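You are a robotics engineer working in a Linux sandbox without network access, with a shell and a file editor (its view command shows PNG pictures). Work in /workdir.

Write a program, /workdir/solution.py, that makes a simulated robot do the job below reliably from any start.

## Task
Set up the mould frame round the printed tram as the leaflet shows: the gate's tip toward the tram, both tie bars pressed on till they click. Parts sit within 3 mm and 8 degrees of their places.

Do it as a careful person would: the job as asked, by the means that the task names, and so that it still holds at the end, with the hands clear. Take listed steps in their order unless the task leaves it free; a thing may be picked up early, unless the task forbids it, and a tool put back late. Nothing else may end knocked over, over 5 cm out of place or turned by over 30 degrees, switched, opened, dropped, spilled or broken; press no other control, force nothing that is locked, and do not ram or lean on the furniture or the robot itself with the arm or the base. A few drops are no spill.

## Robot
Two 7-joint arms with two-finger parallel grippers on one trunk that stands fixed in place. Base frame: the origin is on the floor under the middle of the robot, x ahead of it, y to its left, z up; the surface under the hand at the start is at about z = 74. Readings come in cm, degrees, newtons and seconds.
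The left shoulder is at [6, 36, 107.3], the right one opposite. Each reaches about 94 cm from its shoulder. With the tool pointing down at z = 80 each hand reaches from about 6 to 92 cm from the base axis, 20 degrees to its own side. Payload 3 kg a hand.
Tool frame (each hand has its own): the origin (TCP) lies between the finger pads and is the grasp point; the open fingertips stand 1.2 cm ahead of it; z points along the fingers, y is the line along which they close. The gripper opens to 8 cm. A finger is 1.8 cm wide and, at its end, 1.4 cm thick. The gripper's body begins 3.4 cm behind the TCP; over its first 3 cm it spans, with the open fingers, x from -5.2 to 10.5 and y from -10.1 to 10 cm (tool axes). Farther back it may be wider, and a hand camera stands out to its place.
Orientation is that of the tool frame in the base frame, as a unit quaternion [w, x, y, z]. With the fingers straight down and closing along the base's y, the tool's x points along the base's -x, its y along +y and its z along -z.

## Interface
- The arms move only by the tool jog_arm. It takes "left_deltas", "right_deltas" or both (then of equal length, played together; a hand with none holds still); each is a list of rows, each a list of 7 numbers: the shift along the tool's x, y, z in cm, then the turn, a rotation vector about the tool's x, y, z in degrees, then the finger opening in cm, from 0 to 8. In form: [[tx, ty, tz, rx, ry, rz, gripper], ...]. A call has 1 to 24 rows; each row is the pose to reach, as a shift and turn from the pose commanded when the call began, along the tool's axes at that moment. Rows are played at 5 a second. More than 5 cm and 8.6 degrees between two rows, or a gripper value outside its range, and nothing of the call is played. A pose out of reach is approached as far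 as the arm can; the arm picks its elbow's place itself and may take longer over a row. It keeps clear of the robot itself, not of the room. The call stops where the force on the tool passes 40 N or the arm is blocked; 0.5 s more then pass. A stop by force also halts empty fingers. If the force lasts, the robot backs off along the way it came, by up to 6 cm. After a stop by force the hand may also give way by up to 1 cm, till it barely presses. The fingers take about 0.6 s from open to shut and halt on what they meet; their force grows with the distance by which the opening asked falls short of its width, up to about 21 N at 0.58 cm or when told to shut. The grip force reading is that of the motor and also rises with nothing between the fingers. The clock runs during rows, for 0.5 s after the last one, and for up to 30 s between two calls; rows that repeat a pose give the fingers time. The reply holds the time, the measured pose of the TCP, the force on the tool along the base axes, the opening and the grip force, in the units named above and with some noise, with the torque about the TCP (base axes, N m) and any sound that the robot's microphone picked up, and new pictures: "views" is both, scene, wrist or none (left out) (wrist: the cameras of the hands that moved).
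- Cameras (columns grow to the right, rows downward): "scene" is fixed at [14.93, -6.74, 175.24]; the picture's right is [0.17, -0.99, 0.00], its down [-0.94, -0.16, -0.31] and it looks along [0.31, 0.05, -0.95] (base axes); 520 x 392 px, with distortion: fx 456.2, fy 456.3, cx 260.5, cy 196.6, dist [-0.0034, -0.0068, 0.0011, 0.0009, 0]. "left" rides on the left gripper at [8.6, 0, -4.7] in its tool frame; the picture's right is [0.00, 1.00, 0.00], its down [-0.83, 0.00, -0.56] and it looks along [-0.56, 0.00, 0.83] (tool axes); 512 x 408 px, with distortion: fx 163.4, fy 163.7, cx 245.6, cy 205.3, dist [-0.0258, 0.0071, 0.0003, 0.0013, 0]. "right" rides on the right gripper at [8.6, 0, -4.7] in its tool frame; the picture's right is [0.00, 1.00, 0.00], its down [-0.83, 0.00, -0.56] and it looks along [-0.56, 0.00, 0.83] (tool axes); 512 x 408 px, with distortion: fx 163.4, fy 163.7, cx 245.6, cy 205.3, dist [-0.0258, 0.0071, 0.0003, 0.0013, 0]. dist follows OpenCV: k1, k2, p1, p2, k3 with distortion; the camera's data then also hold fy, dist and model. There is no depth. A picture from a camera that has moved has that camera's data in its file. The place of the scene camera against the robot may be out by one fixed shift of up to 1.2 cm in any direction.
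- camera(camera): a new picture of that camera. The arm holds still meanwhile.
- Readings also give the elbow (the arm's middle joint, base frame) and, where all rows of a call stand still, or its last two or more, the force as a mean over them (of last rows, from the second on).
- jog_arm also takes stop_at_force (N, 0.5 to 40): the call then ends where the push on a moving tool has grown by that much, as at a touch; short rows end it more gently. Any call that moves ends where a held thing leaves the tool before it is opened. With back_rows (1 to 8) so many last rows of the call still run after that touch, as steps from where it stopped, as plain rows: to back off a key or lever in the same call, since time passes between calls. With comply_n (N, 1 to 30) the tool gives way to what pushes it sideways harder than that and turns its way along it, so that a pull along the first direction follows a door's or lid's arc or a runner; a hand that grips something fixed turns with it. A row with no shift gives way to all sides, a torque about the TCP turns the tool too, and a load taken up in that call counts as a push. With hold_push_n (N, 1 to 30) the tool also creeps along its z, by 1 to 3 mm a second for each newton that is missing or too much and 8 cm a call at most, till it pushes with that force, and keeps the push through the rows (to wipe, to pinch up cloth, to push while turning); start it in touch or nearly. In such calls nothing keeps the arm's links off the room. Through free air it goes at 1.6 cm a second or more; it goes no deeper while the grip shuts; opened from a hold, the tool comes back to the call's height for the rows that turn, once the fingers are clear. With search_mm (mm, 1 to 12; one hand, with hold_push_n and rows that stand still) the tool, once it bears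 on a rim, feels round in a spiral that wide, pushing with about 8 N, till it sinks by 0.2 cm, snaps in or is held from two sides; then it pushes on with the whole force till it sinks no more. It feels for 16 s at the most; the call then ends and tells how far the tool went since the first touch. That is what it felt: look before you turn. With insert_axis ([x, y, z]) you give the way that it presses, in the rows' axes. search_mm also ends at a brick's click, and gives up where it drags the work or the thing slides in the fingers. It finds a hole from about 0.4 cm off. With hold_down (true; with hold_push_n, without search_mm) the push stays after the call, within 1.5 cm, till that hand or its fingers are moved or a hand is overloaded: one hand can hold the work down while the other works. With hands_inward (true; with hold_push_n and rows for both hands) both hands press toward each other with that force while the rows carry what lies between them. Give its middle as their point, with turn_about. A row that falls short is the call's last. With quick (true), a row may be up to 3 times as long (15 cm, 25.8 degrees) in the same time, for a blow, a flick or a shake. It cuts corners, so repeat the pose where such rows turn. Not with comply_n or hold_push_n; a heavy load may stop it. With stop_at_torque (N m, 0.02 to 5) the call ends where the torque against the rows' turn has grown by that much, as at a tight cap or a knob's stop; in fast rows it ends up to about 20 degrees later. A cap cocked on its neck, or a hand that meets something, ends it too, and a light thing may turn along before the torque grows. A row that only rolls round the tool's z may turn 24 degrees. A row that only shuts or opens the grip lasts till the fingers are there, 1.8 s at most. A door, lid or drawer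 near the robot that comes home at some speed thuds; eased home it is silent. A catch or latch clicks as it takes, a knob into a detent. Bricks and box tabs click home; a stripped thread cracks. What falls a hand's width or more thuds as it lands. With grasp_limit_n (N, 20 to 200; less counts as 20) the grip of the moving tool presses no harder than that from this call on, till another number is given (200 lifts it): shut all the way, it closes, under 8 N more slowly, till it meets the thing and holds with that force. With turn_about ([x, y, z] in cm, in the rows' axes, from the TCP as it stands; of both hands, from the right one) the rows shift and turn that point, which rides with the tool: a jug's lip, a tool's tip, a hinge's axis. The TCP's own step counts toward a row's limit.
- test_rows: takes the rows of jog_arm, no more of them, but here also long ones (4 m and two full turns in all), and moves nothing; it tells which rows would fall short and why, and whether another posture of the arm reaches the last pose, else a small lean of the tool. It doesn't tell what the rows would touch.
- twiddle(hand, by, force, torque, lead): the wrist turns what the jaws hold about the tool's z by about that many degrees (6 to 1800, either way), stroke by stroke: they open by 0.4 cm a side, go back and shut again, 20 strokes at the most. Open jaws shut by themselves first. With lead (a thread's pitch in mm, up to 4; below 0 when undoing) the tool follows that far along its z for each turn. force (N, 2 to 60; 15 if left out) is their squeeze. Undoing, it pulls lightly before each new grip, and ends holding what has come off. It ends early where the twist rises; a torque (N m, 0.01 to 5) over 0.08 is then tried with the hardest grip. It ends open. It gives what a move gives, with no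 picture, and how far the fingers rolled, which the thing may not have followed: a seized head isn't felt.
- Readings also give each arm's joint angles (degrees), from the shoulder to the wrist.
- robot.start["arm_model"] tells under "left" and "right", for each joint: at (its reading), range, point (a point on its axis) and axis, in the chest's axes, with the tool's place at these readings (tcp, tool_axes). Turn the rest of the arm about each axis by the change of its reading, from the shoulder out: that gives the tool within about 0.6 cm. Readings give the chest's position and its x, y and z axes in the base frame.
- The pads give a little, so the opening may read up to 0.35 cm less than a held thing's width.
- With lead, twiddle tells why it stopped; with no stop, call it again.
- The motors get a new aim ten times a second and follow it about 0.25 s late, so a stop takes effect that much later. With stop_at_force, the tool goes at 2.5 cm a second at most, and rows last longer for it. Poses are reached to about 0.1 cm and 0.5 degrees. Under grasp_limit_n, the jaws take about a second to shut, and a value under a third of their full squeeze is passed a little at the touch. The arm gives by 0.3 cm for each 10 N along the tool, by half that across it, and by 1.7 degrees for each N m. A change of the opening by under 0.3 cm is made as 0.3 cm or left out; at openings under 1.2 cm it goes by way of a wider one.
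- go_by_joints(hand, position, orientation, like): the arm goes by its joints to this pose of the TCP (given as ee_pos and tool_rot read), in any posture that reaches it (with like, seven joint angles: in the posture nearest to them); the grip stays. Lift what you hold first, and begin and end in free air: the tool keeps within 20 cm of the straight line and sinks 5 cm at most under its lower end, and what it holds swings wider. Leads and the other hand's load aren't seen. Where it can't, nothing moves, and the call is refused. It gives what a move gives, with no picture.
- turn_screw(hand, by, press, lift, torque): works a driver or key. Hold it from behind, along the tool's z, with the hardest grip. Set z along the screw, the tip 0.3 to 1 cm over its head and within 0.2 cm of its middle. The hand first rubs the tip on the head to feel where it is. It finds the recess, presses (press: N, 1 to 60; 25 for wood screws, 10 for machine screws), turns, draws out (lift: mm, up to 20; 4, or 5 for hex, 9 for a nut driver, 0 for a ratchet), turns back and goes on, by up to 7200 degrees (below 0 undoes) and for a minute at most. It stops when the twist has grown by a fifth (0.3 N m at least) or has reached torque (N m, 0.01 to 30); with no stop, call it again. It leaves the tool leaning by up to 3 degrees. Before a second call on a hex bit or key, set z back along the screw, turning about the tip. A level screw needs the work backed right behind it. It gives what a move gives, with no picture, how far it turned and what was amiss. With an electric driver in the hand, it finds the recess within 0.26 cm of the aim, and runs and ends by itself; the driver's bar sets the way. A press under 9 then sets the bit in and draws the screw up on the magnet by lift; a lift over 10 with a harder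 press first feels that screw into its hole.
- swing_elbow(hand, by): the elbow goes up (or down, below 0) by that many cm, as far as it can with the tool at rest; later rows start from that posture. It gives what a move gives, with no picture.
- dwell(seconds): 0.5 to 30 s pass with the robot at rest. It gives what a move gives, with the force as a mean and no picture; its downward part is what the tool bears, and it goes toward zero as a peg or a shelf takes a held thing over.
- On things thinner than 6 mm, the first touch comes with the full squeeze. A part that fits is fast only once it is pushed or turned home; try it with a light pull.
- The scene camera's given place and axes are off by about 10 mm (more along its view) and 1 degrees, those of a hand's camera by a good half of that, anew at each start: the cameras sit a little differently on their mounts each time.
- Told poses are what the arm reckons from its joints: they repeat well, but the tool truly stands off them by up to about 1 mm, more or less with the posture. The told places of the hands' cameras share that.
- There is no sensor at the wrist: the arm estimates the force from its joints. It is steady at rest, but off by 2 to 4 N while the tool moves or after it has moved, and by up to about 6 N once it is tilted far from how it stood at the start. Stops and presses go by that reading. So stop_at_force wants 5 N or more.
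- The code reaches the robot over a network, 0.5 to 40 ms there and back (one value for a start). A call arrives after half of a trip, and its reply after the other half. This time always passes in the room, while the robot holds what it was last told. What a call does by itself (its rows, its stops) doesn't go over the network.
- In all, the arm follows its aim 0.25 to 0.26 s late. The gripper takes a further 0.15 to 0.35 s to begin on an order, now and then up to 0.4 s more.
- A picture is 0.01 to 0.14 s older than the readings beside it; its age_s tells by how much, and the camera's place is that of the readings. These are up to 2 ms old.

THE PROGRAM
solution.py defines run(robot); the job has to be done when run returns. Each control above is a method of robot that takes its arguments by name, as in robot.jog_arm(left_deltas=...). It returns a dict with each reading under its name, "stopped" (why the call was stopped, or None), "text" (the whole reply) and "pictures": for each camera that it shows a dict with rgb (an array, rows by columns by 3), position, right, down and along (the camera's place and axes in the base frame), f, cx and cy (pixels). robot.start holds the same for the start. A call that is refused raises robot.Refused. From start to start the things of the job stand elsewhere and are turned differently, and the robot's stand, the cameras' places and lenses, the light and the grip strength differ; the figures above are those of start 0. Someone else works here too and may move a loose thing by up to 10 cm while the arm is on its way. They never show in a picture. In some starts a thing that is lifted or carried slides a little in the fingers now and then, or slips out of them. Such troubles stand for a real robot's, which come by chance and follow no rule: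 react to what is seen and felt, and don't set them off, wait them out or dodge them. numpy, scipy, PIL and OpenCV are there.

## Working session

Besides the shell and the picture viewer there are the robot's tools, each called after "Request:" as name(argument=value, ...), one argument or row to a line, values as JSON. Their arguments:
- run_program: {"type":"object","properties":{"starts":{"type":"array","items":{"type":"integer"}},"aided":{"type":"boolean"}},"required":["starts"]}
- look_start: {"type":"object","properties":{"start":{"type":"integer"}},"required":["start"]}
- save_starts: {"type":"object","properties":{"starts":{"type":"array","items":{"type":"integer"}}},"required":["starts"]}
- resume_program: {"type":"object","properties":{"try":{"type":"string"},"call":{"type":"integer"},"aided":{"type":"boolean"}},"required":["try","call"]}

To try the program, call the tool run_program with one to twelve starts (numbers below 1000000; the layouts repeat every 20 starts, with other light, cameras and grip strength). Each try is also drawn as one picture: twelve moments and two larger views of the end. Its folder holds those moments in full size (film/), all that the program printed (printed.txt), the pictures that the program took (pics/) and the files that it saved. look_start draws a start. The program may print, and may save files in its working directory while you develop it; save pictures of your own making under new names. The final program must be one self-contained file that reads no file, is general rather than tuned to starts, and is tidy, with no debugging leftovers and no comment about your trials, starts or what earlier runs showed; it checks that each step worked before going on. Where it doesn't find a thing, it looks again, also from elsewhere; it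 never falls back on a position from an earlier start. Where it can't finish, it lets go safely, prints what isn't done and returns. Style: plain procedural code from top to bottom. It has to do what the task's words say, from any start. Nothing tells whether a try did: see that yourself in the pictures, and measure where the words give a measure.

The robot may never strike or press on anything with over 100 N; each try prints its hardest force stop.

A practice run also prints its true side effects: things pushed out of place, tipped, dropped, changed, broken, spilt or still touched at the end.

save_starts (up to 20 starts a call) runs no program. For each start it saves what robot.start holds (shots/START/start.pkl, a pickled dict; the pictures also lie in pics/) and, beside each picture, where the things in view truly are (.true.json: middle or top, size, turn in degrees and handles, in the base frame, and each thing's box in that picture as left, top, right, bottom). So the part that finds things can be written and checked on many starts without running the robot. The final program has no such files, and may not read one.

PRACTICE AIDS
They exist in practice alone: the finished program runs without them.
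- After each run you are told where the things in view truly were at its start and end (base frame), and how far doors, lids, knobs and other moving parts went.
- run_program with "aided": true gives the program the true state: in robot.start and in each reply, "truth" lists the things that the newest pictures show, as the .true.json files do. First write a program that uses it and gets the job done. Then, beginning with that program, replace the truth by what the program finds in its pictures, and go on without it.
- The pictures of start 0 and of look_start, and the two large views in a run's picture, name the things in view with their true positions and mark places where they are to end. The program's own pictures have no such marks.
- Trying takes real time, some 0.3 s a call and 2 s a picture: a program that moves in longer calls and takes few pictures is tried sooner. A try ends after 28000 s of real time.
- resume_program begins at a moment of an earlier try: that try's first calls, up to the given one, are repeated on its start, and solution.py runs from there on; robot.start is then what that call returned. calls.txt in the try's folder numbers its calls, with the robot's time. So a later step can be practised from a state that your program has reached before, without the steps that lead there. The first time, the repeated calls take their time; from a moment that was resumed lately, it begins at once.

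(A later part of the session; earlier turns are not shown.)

```bash
cd /workdir; ls; wc -l src/*; cat mk.sh; cat src/a_head.py
```

```text
ba.py
basefit.pkl
basefit2.pkl
cal0.pkl
cal20.pkl
cs.py
dev.py
dv.py
ed.py
ev.py
f.sh
fb.py
fb2.py
fp.py
hm.py
hooks
inhand.pkl
lg.sh
lib0.py
main0.py
maps.py
mk.sh
mont.py
montage.py
o1.py
o1.txt
o19.pkl
o2.py
o2.txt
o3.py
o32a.txt
o32b.txt
pics
rs.sh
runs
sf.py
sh.py
shots
solution.py
src
src_old12
src_old15
src_old19
src_old25
start0
t1.py
t10.py
t11.py
t12.py
t13.py
t14.py
t15.py
t16.py
t17.py
t18.py
t19.py
t2.py
t20.py
t21.py
t22.py
t23.py
t24.py
t25.py
t26.py
t27.py
t28.py
t29.py
t3.py
t30.py
t31.py
t32.py
t33.py
t34.py
t4.py
t5.py
t6.py
t7.py
t8.py
t9.py
v
x0.npy
  220 src/a_head.py
  156 src/b_see.py
  163 src/c_find.py
  209 src/c_lying.py
  102 src/d_room.py
  178 src/e_move.py
  179 src/g_survey.py
  278 src/h_plan.py
  190 src/k_pick.py
   76 src/y_run.py
  105 src/z_dev.py
 1856 total
#!/bin/sh
# mk.sh dev | final
cd /workdir
if [ "$1" = final ]; then cat src/[a-y]_*.py > solution.py; else cat src/[a-z]_*.py > solution.py; fi
python -c "import ast;ast.parse(open('solution.py').read())" && wc -l solution.py
"""Sets up the mould frame round the printed tram, in the leaflet's order.

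Lengths are in cm and angles in degrees. A pose is a 4 x 4 matrix in the robot's base frame.
The frame's own axes are u (toward the red arrow), v (across) and z (up from the table).
"""
import functools
import itertools
from types import SimpleNamespace

import cv2
import numpy as np
from scipy import ndimage
from scipy.spatial import ConvexHull
from scipy.spatial.transform import Rotation

TABLE = 74.0
SIDE = {"left": 1, "right": -1}
SMALL_PARTS = ("bed", "tram", "gate", "cone", "tie bar")

job = SimpleNamespace()


class Setback(Exception):
    """A step did not work."""


def check(condition, complaint):
    if not condition:
        raise Setback(complaint)


# ---------------------------------------------------------------- poses

def shift(x=0.0, y=0.0, z=0.0):
    pose = np.eye(4)
    pose[:3, 3] = x, y, z
    return pose


def turn(axis, angle):
    pose = np.eye(4)
    pose[:3, :3] = Rotation.from_euler(axis, angle, degrees=True).as_matrix()
    return pose


def from_row(row):
    """The pose of a shift and a rotation vector."""
    pose = shift(*row[:3])
    pose[:3, :3] = Rotation.from_rotvec(np.array(row[3:6], float), degrees=True).as_matrix()
    return pose


def to_row(pose):
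    return np.r_[pose[:3, 3], Rotation.from_matrix(pose[:3, :3]).as_rotvec(degrees=True)]


def inverse(pose):
    return np.linalg.inv(pose)


def apply(pose, points):
    return points @ pose[:3, :3].T + pose[:3, 3]


def unit(vectors):
    return vectors / np.linalg.norm(vectors, axis=-1, keepdims=True)


def gap(a, b):
    """The distance and the angle between two poses."""
    row = to_row(inverse(a) @ b)
    return np.linalg.norm(row[:3]), np.linalg.norm(row[3:])


def apart(a, b):
    """The level distance between two poses."""
    return np.hypot(*(a[:2, 3] - b[:2, 3]))


def upright(pose):
    return shift(*pose[:3, 3]) @ turn("z", np.degrees(np.arctan2(pose[1, 0], pose[0, 0])))


DOWN = turn("y", 180)


# ---------------------------------------------------------------- shapes

def rect(x0, x1, y0, y1, z):
    return np.array([[x, y, z] for x in (x0, x1) for y in (y0, y1)], float)


def box(x0, x1, y0, y1, z0, z1):
    return np.vstack([rect(x0, x1, y0, y1, z0), rect(x0, x1, y0, y1, z1)])


def stack(x, y, *levels):
    """A convex solid of rectangles about (x, y), each given as (half length, half width, z)."""
    return np.vstack([rect(x - a, x + a, y - b, y + b, z) for a, b, z in levels])


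def lathe(x, y, *levels):
    """A convex solid of circles about (x, y), each given as (radius, z)."""
    angles = np.radians(np.arange(0, 360, 15))
    return np.array([[x + r * np.cos(a), y + r * np.sin(a), z] for r, z in levels for a in angles])


def face_planes(solid):
    return np.unique(ConvexHull(solid).equations.round(6) + 0.0, axis=0)


def skin_points(solids, spacing):
    """Points spread over the faces of convex solids."""
    points = []
    for solid in solids:
        for triangle in solid[ConvexHull(solid).simplices]:
            n = int(np.linalg.norm(triangle - np.roll(triangle, 1, 0), axis=1).max() / spacing) + 1
            points.append(np.array([(i, j, n - i - j) for i in range(n + 1) for j in range(n + 1 - i)]) @ triangle / n)
    points = np.vstack(points)
    return np.vstack([*solids, points[np.unique((points / spacing).round(), axis=0, return_index=True)[1]]])


def make_shape(solids, spacing):
    """A union of convex solids, with points along its outer edges and over its faces."""
    planes = [face_planes(solid) for solid in solids]
    edges = []
    for solid in solids:
        hull = ConvexHull(solid)
        for face, corners in enumerate(hull.simplices):
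            for k, other in enumerate(hull.neighbors[face]):
                normals = hull.equations[[face, other], :3]
                p, q = solid[np.delete(corners, k)]
                length = np.linalg.norm(q - p)
                if other > face and normals[0] @ normals[1] < 0.999 and length > 0.08:
                    n = max(1, int(length / spacing))
                    edges += [[p + (q - p) * (i + 1) / (n + 1), (q - p) / length, *normals] for i in range(n)]
    edges = np.array(edges)
    point, a, b = edges[:, 0], edges[:, 2], edges[:, 3]
    cosine = (a * b).sum(1, keepdims=True)
    covered = np.zeros(len(edges), bool)
    for probe in (a + unit(cosine * a - b), b + unit(cosine * b - a), a + b):
        for faces in planes:
            covered |= ((point + 0.01 * probe) @ faces[:, :3].T + faces[:, 3]).max(1) < 0
    corners = np.vstack(solids)
    low, high, skin = corners.min(0), corners.max(0), skin_points(solids, 0.4)
    return SimpleNamespace(solids=solids, planes=planes, edges=edges[~covered], skin=skin, corners=corners,
                           low=low, high=high, middle=(low + high) / 2, radius=np.linalg.norm(high - low) / 2)


PLATE, POST, STUD = 1.19, 6.45, 7.17
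BED, POCKET, WALL = 1.65, 1.15, 5.1
SHORT_SLOT, LONG_SLOT = 7.235, 3.135
BED_STUDS = [(-4.70, -1.80), (-4.70, 1.80), (2.77, 1.80)]
TRAM_POCKET, GATE_POCKET = -0.60, 5.01
BLOCK_SLOTS, BLOCK_FLOOR = (-6.9, -2.3, 2.3, 6.9), 0.8


def base_solids():
    lip = POST - 0.15
    post = [np.vstack([box(6.34, 7.02, 2.24, 2.915, PLATE, lip), rect(6.34, 6.87, 2.24, 2.765, POST)]),
            np.vstack([box(6.34, 8.13, 3.353, 4.025, PLATE, lip), rect(6.34, 8.13, 3.5, 4.025, POST)]),
            np.vstack([box(7.455, 8.13, 2.24, 4.025, PLATE, lip), rect(7.605, 8.13, 2.24, 4.025, POST)]),
            box(6.82, 7.61, 2.715, 3.505, PLATE, POST),
            stack(SHORT_SLOT, LONG_SLOT, (0.34, 0.34, POST), (0.34, 0.34, 7.02), (0.225, 0.225, STUD))]
    arrow = np.array([[u, v, z] for u, v in ((8.42, 0), (9.72, 1.21), (9.72, -1.21)) for z in (1.0, PLATE + 0.02)])
    return [box(-9.97, 9.97, -5.17, 5.17, 0, PLATE), box(-12.17, 12.17, -1.17, 1.17, 0, 0.4), arrow,
            stack(-4.5, 0, (0.69, 0.69, PLATE), (0.69, 0.69, 1.82)),
            stack(3.0, 0, (0.43, 0.43, PLATE), (0.43, 0.43, 1.82))] + [
        solid * [i, j, 1] for solid in post for i in (-1, 1) for j in (-1, 1)]


def bed_solids():
    ends = [(-6.945, -3.235), (2.04, 4.07), (5.945, 6.945)]
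    return ([box(x0, x1, -2.127, 2.127, 0, BED) for x0, x1 in ends]
            + [box(-6.235, 6.235, 1.036, 2.856, 0, BED) * [1, side, 1] for side in (-1, 1)]
            + [box(4.0, 6.0, 0.935, 2.127, 0, BED) * [1, side, 1] for side in (-1, 1)]
            + [box(-6.0, 6.0, -2.0, 2.0, 0, POCKET)]
            + [lathe(x, y, (0.35, BED), (0.35, 2.23)) for x, y in BED_STUDS])


def tram_solids():
    body = stack(0, 0, (2.42, 0.9, 0), (2.56, 1.0, 0.22), (2.56, 1.0, 1.87), (2.56, 0.66, 2.11))
    return [body] + [stack(x, 0, (0.32, 0.32, 2.0), (0.32, 0.32, 2.2)) for x in (-1.4, 0, 1.4)]


def gate_solids():
    tip = np.array([[x, side * y, z] for x, y, heights in ((-0.89, 0.69, (0.73, 1.68)), (-2.87, 0.24, (1.04, 1.36)))
                    for z in heights for side in (-1, 1)])
    return [stack(0, 0, (0.8, 0.8, 0), (0.89, 0.89, 0.25), (0.89, 0.89, 1.95)), tip]


SHAPES = {
    "base": make_shape(base_solids(), 0.25),
    "bed": make_shape(bed_solids(), 0.2),
    "cone": make_shape([lathe(0, 0, (0.68, 0), (0.68, 1.11), (0.455, 1.645))], 0.1),
    "tram": make_shape(tram_solids(), 0.15),
    "gate": make_shape(gate_solids(), 0.12),
    "long wall": make_shape([box(-6.78, 6.78, -0.2, 0.2, 0, WALL)], 0.2),
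    "short wall": make_shape([box(-2.68, 2.68, -0.2, 0.2, 0, WALL)], 0.15),
    "tie bar": make_shape([box(-4.025, 4.025, -0.9, 0.9, 0, 1.3)], 0.15),
    "block": make_shape([box(-4.0, 4.0, -8.8, 8.8, 0, 1.8)], 0.25),
}


def finger_solids(opening):
    """The two fingers in the tool frame."""
    y = opening / 2
    pad = box(-0.9, 0.9, y, y + 1.45, -0.7, 1.2)
    shank = np.vstack([rect(-0.9, 0.9, y + 0.6, y + 1.5, -0.7), box(-1.05, 1.05, y + 1.1, y + 2.65, -3.4, -2.4)])
    return [solid * [1, side, 1] for solid in (pad, shank) for side in (-1, 1)]


FINGER_SKIN = skin_points(finger_solids(0.02), 0.2)
BODY_SKIN = np.vstack([
    skin_points([stack(0, 0, (2.1, 10.2, -3.4), (3.3, 10.2, -8)), box(-5.2, 0, -1.7, 1.7, -7, -4.4),
                 box(0, 10.5, -1.6, 1.6, -7, -3.4)], 0.45),
    skin_points([box(-3.3, 3.3, -10.2, 10.2, -12.6, -8), box(-5.2, 10.5, -1.7, 1.7, -10, -7),
                 box(-4.4, 4.4, -9, 9, -19, -12.6), lathe(0, 0, (5.6, -12.6), (6.5, -26))], 1.2)])
```

```bash
cd /workdir; cat src/b_see.py src/c_find.py
```

```text
# ---------------------------------------------------------------- pictures

def make_view(hand, picture, tool, opening):
    """A hand camera's picture, white-balanced on the gripper's grey body."""
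    image = picture["rgb"].astype(np.float32)
    grey = np.median(image[375:400, 60:450].reshape(-1, 3), axis=0)
    image *= grey.mean() / grey
    image *= 130 / np.percentile(image[:300].mean(2), 65)
    axes = np.c_[picture["right"], picture["down"], picture["along"]]
    told = shift(*picture["position"])
    told[:3, :3] = Rotation.from_matrix(axes).as_matrix()
    lens = (picture["f"], picture["fy"], picture["cx"] - 0.5, picture["cy"] - 0.5, *picture["dist"])
    return SimpleNamespace(hand=hand, image=image, told=told, lens=lens, tool=tool, opening=opening, colours={})


def camera_pose(view):
    return view.told @ job.mount[view.hand]


def project(view, points):
    """The pixels of points; those that are not in front of the camera land far outside."""
    fx, fy, cx, cy, k1, k2, p1, p2, k3 = view.lens
    local = apply(inverse(camera_pose(view)), points)
    ahead = local[..., 2] > 0.33 * np.linalg.norm(local, axis=-1)
    depth = np.where(ahead, local[..., 2], 1e3)
    x, y = local[..., 0] / depth, local[..., 1] / depth
    r = x * x + y * y
    gain = 1 + r * (k1 + r * (k2 + r * k3))
    pixels = np.stack([fx * (x * gain + 2 * p1 * x * y + p2 * (r + 2 * x * x)) + cx,
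                       fy * (y * gain + p1 * (r + 2 * y * y) + 2 * p2 * x * y) + cy], -1)
    pixels[~ahead] = -1e4
    return pixels


def sample(image, pixels, how=cv2.INTER_LINEAR):
    pixels = pixels.astype(np.float32)
    return cv2.remap(image, pixels[..., 0], pixels[..., 1], how)


def silhouette(view, solids, pose):
    mask = np.zeros(view.image.shape[:2], np.uint8)
    for solid in solids:
        pixels = project(view, apply(pose, solid))
        pixels = pixels[pixels[:, 0] > -5e3]
        if len(pixels) > 2:
            cv2.fillConvexPoly(mask, cv2.convexHull((pixels * 16).astype(np.int32)), 255, cv2.LINE_AA, 4)
    return mask > 200


def open_area(view):
    """The pixels that the hand itself does not cover."""
    fingers = silhouette(view, finger_solids(view.opening), view.tool)
    body = project(view, apply(view.tool, np.array([[2.2, 0, -3.4]])))[0, 1]
    area = cv2.dilate(fingers.astype(np.uint8), np.ones((3, 3), np.uint8)) == 0
    area[int(body) - 3:] = area[:3] = area[:, :3] = area[:, -3:] = False
    return area.astype(np.uint8)


def hidden(points, eye, things):
    """Which of the points lie behind one of the things, seen from the eye."""
    result = np.zeros(len(points), bool)
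    for thing in things:
        local = apply(inverse(thing.pose), points)
        rays = apply(inverse(thing.pose), eye) - local
        shape = SHAPES[thing.kind]
        near = np.flatnonzero(np.linalg.norm(np.cross(shape.middle - local, unit(rays)), axis=1) < shape.radius)
        for faces in shape.planes if len(near) else ():
            height = local[near] @ faces[:, :3].T + faces[:, 3] + 0.005
            slope = rays[near] @ faces[:, :3].T
            crossing = -height / np.where(abs(slope) < 1e-9, 1e-9, slope)
            enter = np.where(slope <= -1e-9, crossing, 0).max(1)
            leave = np.where(slope > -1e-9, crossing, 1).min(1)
            result[near] |= leave > enter + 1e-5
    return result


def make_thing(kind, pose):
    return SimpleNamespace(kind=kind, pose=pose, place=None)


def visible_edges(view, thing, others):
    """Points on the edges of a thing that show in a view, and the edges' directions."""
    eye = camera_pose(view)[:3, 3]
    edges = SHAPES[thing.kind].edges
    rays = unit(apply(inverse(thing.pose), eye) - edges[:, 0])
    a, b = (rays * edges[:, 2]).sum(1), (rays * edges[:, 3]).sum(1)
    sharp = (edges[:, 2] * edges[:, 3]).sum(1) < 0.8
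    edges = edges[(a * b < 0) | (sharp & (np.minimum(a, b) > 0.15))]
    points = apply(thing.pose, edges[:, 0])
    shown = sample(view.area, project(view, points)[None], cv2.INTER_NEAREST)[0] > 0
    edges, points = edges[shown], points[shown]
    shown = ~hidden(points, eye, [thing, *others])
    return points[shown], edges[shown, 1] @ thing.pose[:3, :3].T


def match_edges(view, thing, others, reach):
    """For each visible edge point: the pixels to the nearest edge in the picture, their change
    for each cm that the point moves, and how clear that edge is."""
    points, along = visible_edges(view, thing, others)
    pixels = project(view, points)
    change = np.stack([project(view, points + 0.01 * axis) - pixels for axis in np.eye(3)], -1) / 0.01
    tangent = (change @ along[..., None])[..., 0]
    long_enough = np.linalg.norm(tangent, axis=1) > 0.25 * np.linalg.norm(change, axis=(1, 2))
    points, pixels, change, tangent = (a[long_enough] for a in (points, pixels, change, tangent))
    if not len(points):
        return points, np.zeros(0), points, np.zeros(0)
    tangent = unit(tangent)
    normal = tangent[:, ::-1] * [-1, 1]
    steps = np.arange(-reach - 1, reach + 1.01, 0.5)
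    lines = pixels[:, None] + steps[:, None] * normal[:, None]
    profile = sum(sample(view.image, lines + k * tangent[:, None], cv2.INTER_CUBIC) for k in (-1, 0, 1)) / 3
    contrast = np.linalg.norm(profile[:, 2:] - profile[:, :-2], axis=2)
    before, peak, after = contrast[:, :-2], contrast[:, 1:-1], contrast[:, 2:]
    merit = (peak >= before) * (peak > after) * peak * np.exp(-(steps[2:-2] / reach) ** 2)
    best = np.arange(len(points)), merit.argmax(1)
    curve = np.minimum(before[best] - 2 * peak[best] + after[best], -1e-6)
    offset = steps[2:-2][best[1]] + np.clip(0.25 * (before[best] - after[best]) / curve, -0.5, 0.5)
    clarity = np.clip((peak[best] - 4) / 16, 0, 1) * (merit[best] > 0)
    return points, offset, (normal[:, None] @ change)[:, 0], clarity


def motion_rows(points, slopes, frame):
    """How the pixels change when the points make a small shift and turn about a frame."""
    local, slopes = apply(inverse(frame), points), slopes @ frame[:3, :3]
    return np.c_[slopes, np.radians(np.cross(local, slopes))]


def fit(thing, views, others, spread, reaches, frame=None, mount_spread=(0,) * 6):
    """Lays the edges of a thing on those in the views. Spread is how far its pose may be off about
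    the frame, mount_spread how far the camera's may be. Returns the pose and the share of edges found."""
    frame = shift(*thing.pose[:3, 3]) if frame is None else frame
    stiffness = 1 / np.maximum(np.r_[spread, mount_spread], 1e-4) ** 2
    total, pose, support = np.zeros(12), thing.pose, 0.0
    for reach in reaches:
        rows, offsets, clarities = [], [], []
        for view in views:
            points, offset, slopes, clarity = match_edges(view, make_thing(thing.kind, pose), others, reach)
            rows.append(np.c_[motion_rows(points, slopes, frame), -motion_rows(points, slopes, camera_pose(view))])
            offsets.append(offset)
            clarities.append(clarity)
        rows, offsets, clarities = np.vstack(rows), np.concatenate(offsets), np.concatenate(clarities)
        if len(rows) < 8:
            return thing.pose, 0.0
        step = np.zeros(12)
        for scale in (0.6, 0.4, 0.3, 0.2, 0.2, 0.2):
            weights = clarities / (1 + ((offsets - rows @ step) / (scale * reach)) ** 2)
            step = np.linalg.solve(rows.T @ (rows * weights[:, None]) + np.diag(stiffness),
                                   rows.T @ (weights * offsets) - stiffness * total)
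        total += step
        pose = frame @ from_row(total[:6]) @ inverse(frame) @ thing.pose
        if any(mount_spread):
            job.mount[views[0].hand] = job.mount[views[0].hand] @ from_row(step[6:])
        support = np.mean(np.sqrt(clarities) * (abs(offsets - rows @ step) < 0.8))
    return pose, support


# ---------------------------------------------------------------- finding things

COLOURS = {  # hue from and to, saturation from and to, brightness from and to
    "base": (195, 245, 0.14, 0.6, 0, 999),
    "mat": (30, 60, 0.085, 0.27, 55, 999),
    "block": (25, 40, 0.28, 0.58, 40, 999),
    "long wall": (190, 255, 0.15, 0.8, 50, 999),
    "short wall": (190, 255, 0.15, 0.8, 50, 999),
    "lying wall": (200, 230, 0.33, 0.8, 90, 999),
    "bed": (11, 26, 0.42, 1.1, 25, 999),
    "tram": (138, 180, 0.2, 0.62, 25, 999),
    "gate": (-15, 10.5, 0.42, 1.1, 25, 999),
    "cone": (37, 58, 0.45, 1.1, 35, 999),
    "tie bar": (-360, 360, -1, 0.3, -99, 76),
}
FAINT, CLEAR = 0.12, 0.25  # scores from which a thing counts as still there, and as newly found


def colour_map(view, kind):
    """How well each pixel matches the colour of a kind of thing, from 0 to 1."""
    if kind not in view.colours:
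        hue0, hue1, pale, rich, dark, bright = COLOURS[kind]
        hue, saturation, value = cv2.split(cv2.cvtColor(cv2.GaussianBlur(view.image, (0, 0), 0.6), cv2.COLOR_RGB2HSV))
        hue = abs((hue - (hue0 + hue1) / 2 + 180) % 360 - 180)
        margins = [((hue1 - hue0) / 2 - hue) / 6, (saturation - pale) / 0.1, (rich - saturation) / 0.1,
                   (value - dark) / 16, (bright - value) / 16]
        view.colours[kind] = np.clip(0.5 + np.min(margins, axis=0), 0, 1)
    return view.colours[kind]


def colour_at(kind, grid, views, others):
    """How well a grid of points matches a colour, over the views that show them, near ones first."""
    seen, evidence = 1e-12, 0.0
    for view in views:
        area = view.area.copy()
        for thing in others:
            area[silhouette(view, SHAPES[thing.kind].solids, thing.pose)] = 0
        pixels = project(view, grid)
        weight = sample(area, pixels, cv2.INTER_NEAREST) / ((grid - camera_pose(view)[:3, 3]) ** 2).sum(-1) ** 2
        seen, evidence = seen + weight, evidence + weight * sample(colour_map(view, kind), pixels)
    return (evidence / seen).astype(np.float32)


def footprint_peaks(kind, rest, views, others, middle, extent, count):
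    """The poses near a point at which the footprint of a thing, resting so, best fills its colour."""
    cell, corners = 0.25, apply(rest, SHAPES[kind].corners)
    steps = np.arange(-extent, extent + cell, cell)
    height = min(corners[:, 2].max() / 2, 1.2)
    grid = np.stack(np.meshgrid(middle[0] + steps, middle[1] + steps, [TABLE + height]), -1)[:, :, 0]
    evidence = colour_at(kind, grid, views, others)
    radius = int(np.hypot(corners[:, 0], corners[:, 1]).max() / cell) + 8
    yaws = np.arange(0, 360, 7.5)
    scores = []
    for yaw in yaws:
        inner = np.zeros((2 * radius + 1,) * 2, np.uint8)
        outline = apply(turn("z", yaw), corners)[:, :2] / cell + radius
        cv2.fillConvexPoly(inner, cv2.convexHull((outline * 16).astype(np.int32)), 1, cv2.LINE_8, 4)
        distance = cv2.distanceTransform(1 - inner, cv2.DIST_L2, 3) * cell
        ring = (distance > 0.4) & (distance < 1.6)
        scores.append(cv2.filter2D(evidence, -1, inner / inner.sum() - ring / ring.sum(), borderType=cv2.BORDER_CONSTANT))
    best, which = np.max(scores, axis=0), np.argmax(scores, axis=0)
    peaks = np.argwhere((best == ndimage.maximum_filter(best, 7)) & (best > 0.22))
    peaks = sorted(map(tuple, peaks), key=lambda cell_index: -best[cell_index])[:count]
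    return [shift(*grid[at][:2], TABLE) @ turn("z", yaws[which[at]]) @ rest for at in peaks]


def colour_match(thing, views, others):
    """How much more of its colour shows on a thing than round it."""
    skin = SHAPES[thing.kind].skin
    if "wall" in thing.kind and abs(thing.pose[2, 1]) < 0.5:  # a standing wall is truly blue only along its top
        up, shape = RESTS[rest_of(thing.pose)][2, :3], SHAPES[thing.kind]
        skin = np.where(up.round(), shape.middle + up * (shape.high - shape.middle - 0.2), skin * [1, 0, 1])
    points = apply(thing.pose, 0.75 * skin[::len(skin) // 150 + 1] + 0.25 * skin.mean(0))
    inside, outside = [], []
    for view in views:
        pixels = project(view, points)[None]
        shown = (sample(view.area, pixels, cv2.INTER_NEAREST)[0] > 0) & ~hidden(points, camera_pose(view)[:3, 3], others)
        if not shown.any():
            continue
        outline = silhouette(view, SHAPES[thing.kind].solids, thing.pose).astype(np.uint8)
        ring = cv2.dilate(outline, np.ones((11, 11), np.uint8)) > cv2.dilate(outline, np.ones((5, 5), np.uint8))
        for other in others:
            ring &= ~silhouette(view, SHAPES[other.kind].solids, other.pose)
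        inside.append((sample(colour_map(view, thing.kind), pixels)[0][shown].mean(), shown.mean() * outline.sum()))
        outside.append(colour_map(view, thing.kind)[ring & (view.area > 0)])
    if sum(weight for _, weight in inside) < 12:
        return 0.0
    matches, weights = zip(*inside)
    return np.average(matches, weights=weights) - np.concatenate([[0], *outside]).mean()


def spun(thing, angle):
    """The pose of a thing when it is turned on the spot."""
    shape = SHAPES[thing.kind]
    middle = shift(*apply(thing.pose, shape.skin.mean(0)))
    return middle @ turn("z", angle) @ inverse(middle) @ thing.pose


def best_fit(kind, pose, views, others):
    """Fits a thing from a rough pose, trying the ways round that look alike. Returns it with a score."""
    results = []
    for angle in {"bed": (0, 180), "gate": range(0, 360, 60)}.get(kind, (0,)):
        thing = make_thing(kind, spun(make_thing(kind, pose), angle))
        thing.pose, _ = fit(thing, views, others, (1, 1, 0, 0, 0, 15), (5, 4, 3, 2))
        thing.pose, support = fit(thing, views, others, (0.3, 0.3, 0.1, 0.5, 0.5, 5), (2, 1.5))
        thing.colour, thing.support = colour_match(thing, views, others), support
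        thing.score = thing.colour * support
        results.append(thing)
    return max(results, key=lambda thing: thing.score)


def overlap(a, b):
    """Whether two things claim the same room."""
    shape = SHAPES[b.kind]
    local = apply(inverse(b.pose) @ a.pose, SHAPES[a.kind].skin)
    return np.mean(np.all((local > shape.low - 0.2) & (local < shape.high + 0.2), axis=1)) > 0.3


def find(kind, views, others, middle, extent, count, least=CLEAR):
    """The things of a kind that the views show near a point, best first."""
    found = [best_fit(kind, pose, views, others)
             for pose in footprint_peaks(kind, np.eye(4), views, others, middle, extent, count + 4)]
    kept = []
    for thing in sorted(found, key=lambda thing: -thing.score):
        if thing.score > least and not any(overlap(thing, other) for other in kept + others):
            kept.append(thing)
    return kept[:count]


def walls_in(block, views, others):
    """The walls that stand in the slots of the block."""
    slots = [shift(z=TABLE + BLOCK_FLOOR - block.pose[2, 3]) @ upright(block.pose) @ shift(0, y) for y in BLOCK_SLOTS]
    walls = [make_thing("short wall", pose) for pose in slots]
    for _ in range(2):
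        for slot, pose in enumerate(slots):
            rest = [wall for wall in walls[:slot] + walls[slot + 1:] if wall]
            options = [make_thing(kind, pose) for kind in ("long wall", "short wall")]
            for wall in options:
                wall.pose, support = fit(wall, views, [block, *rest, *others], (0.5, 0.2, 0, 0, 0, 1), (4, 3, 2, 1.5),
                                         wall.pose)
                wall.colour = colour_match(wall, views, [block, *rest, *others])
                wall.score = support * wall.colour
            best = max(options, key=lambda wall: wall.score)
            walls[slot] = best if best.score > FAINT else None
    return [wall for wall in walls if wall]


def find_rack(views, others, middle, extent):
    """The slotted block and the walls in it. The walls hide the block's ends, so their tops are lined up too."""
    offsets = np.arange(-3.5, 3.5, 0.1)
    tops = np.array([[[x, y + offset, BLOCK_FLOOR + WALL] for x in range(-2, 3) for y in BLOCK_SLOTS] for offset in offsets])
    racks = []
    for block in find("block", views, others, middle, extent, 10, FAINT):
        blue = colour_at("short wall", apply(block.pose, tops), views, others).mean(1)
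        if blue.max() < 0.15:
            racks.append([block])
            continue
        lined_up = best_fit("block", block.pose @ shift(0, offsets[blue.argmax()]), views, others)
        racks += [[option, *walls_in(option, views, others)] for option in (block, lined_up)]
    rack = max(racks, key=lambda rack: sum(thing.score for thing in rack), default=[])
    return rack if sum(thing.score for thing in rack) > 0.45 else []
```

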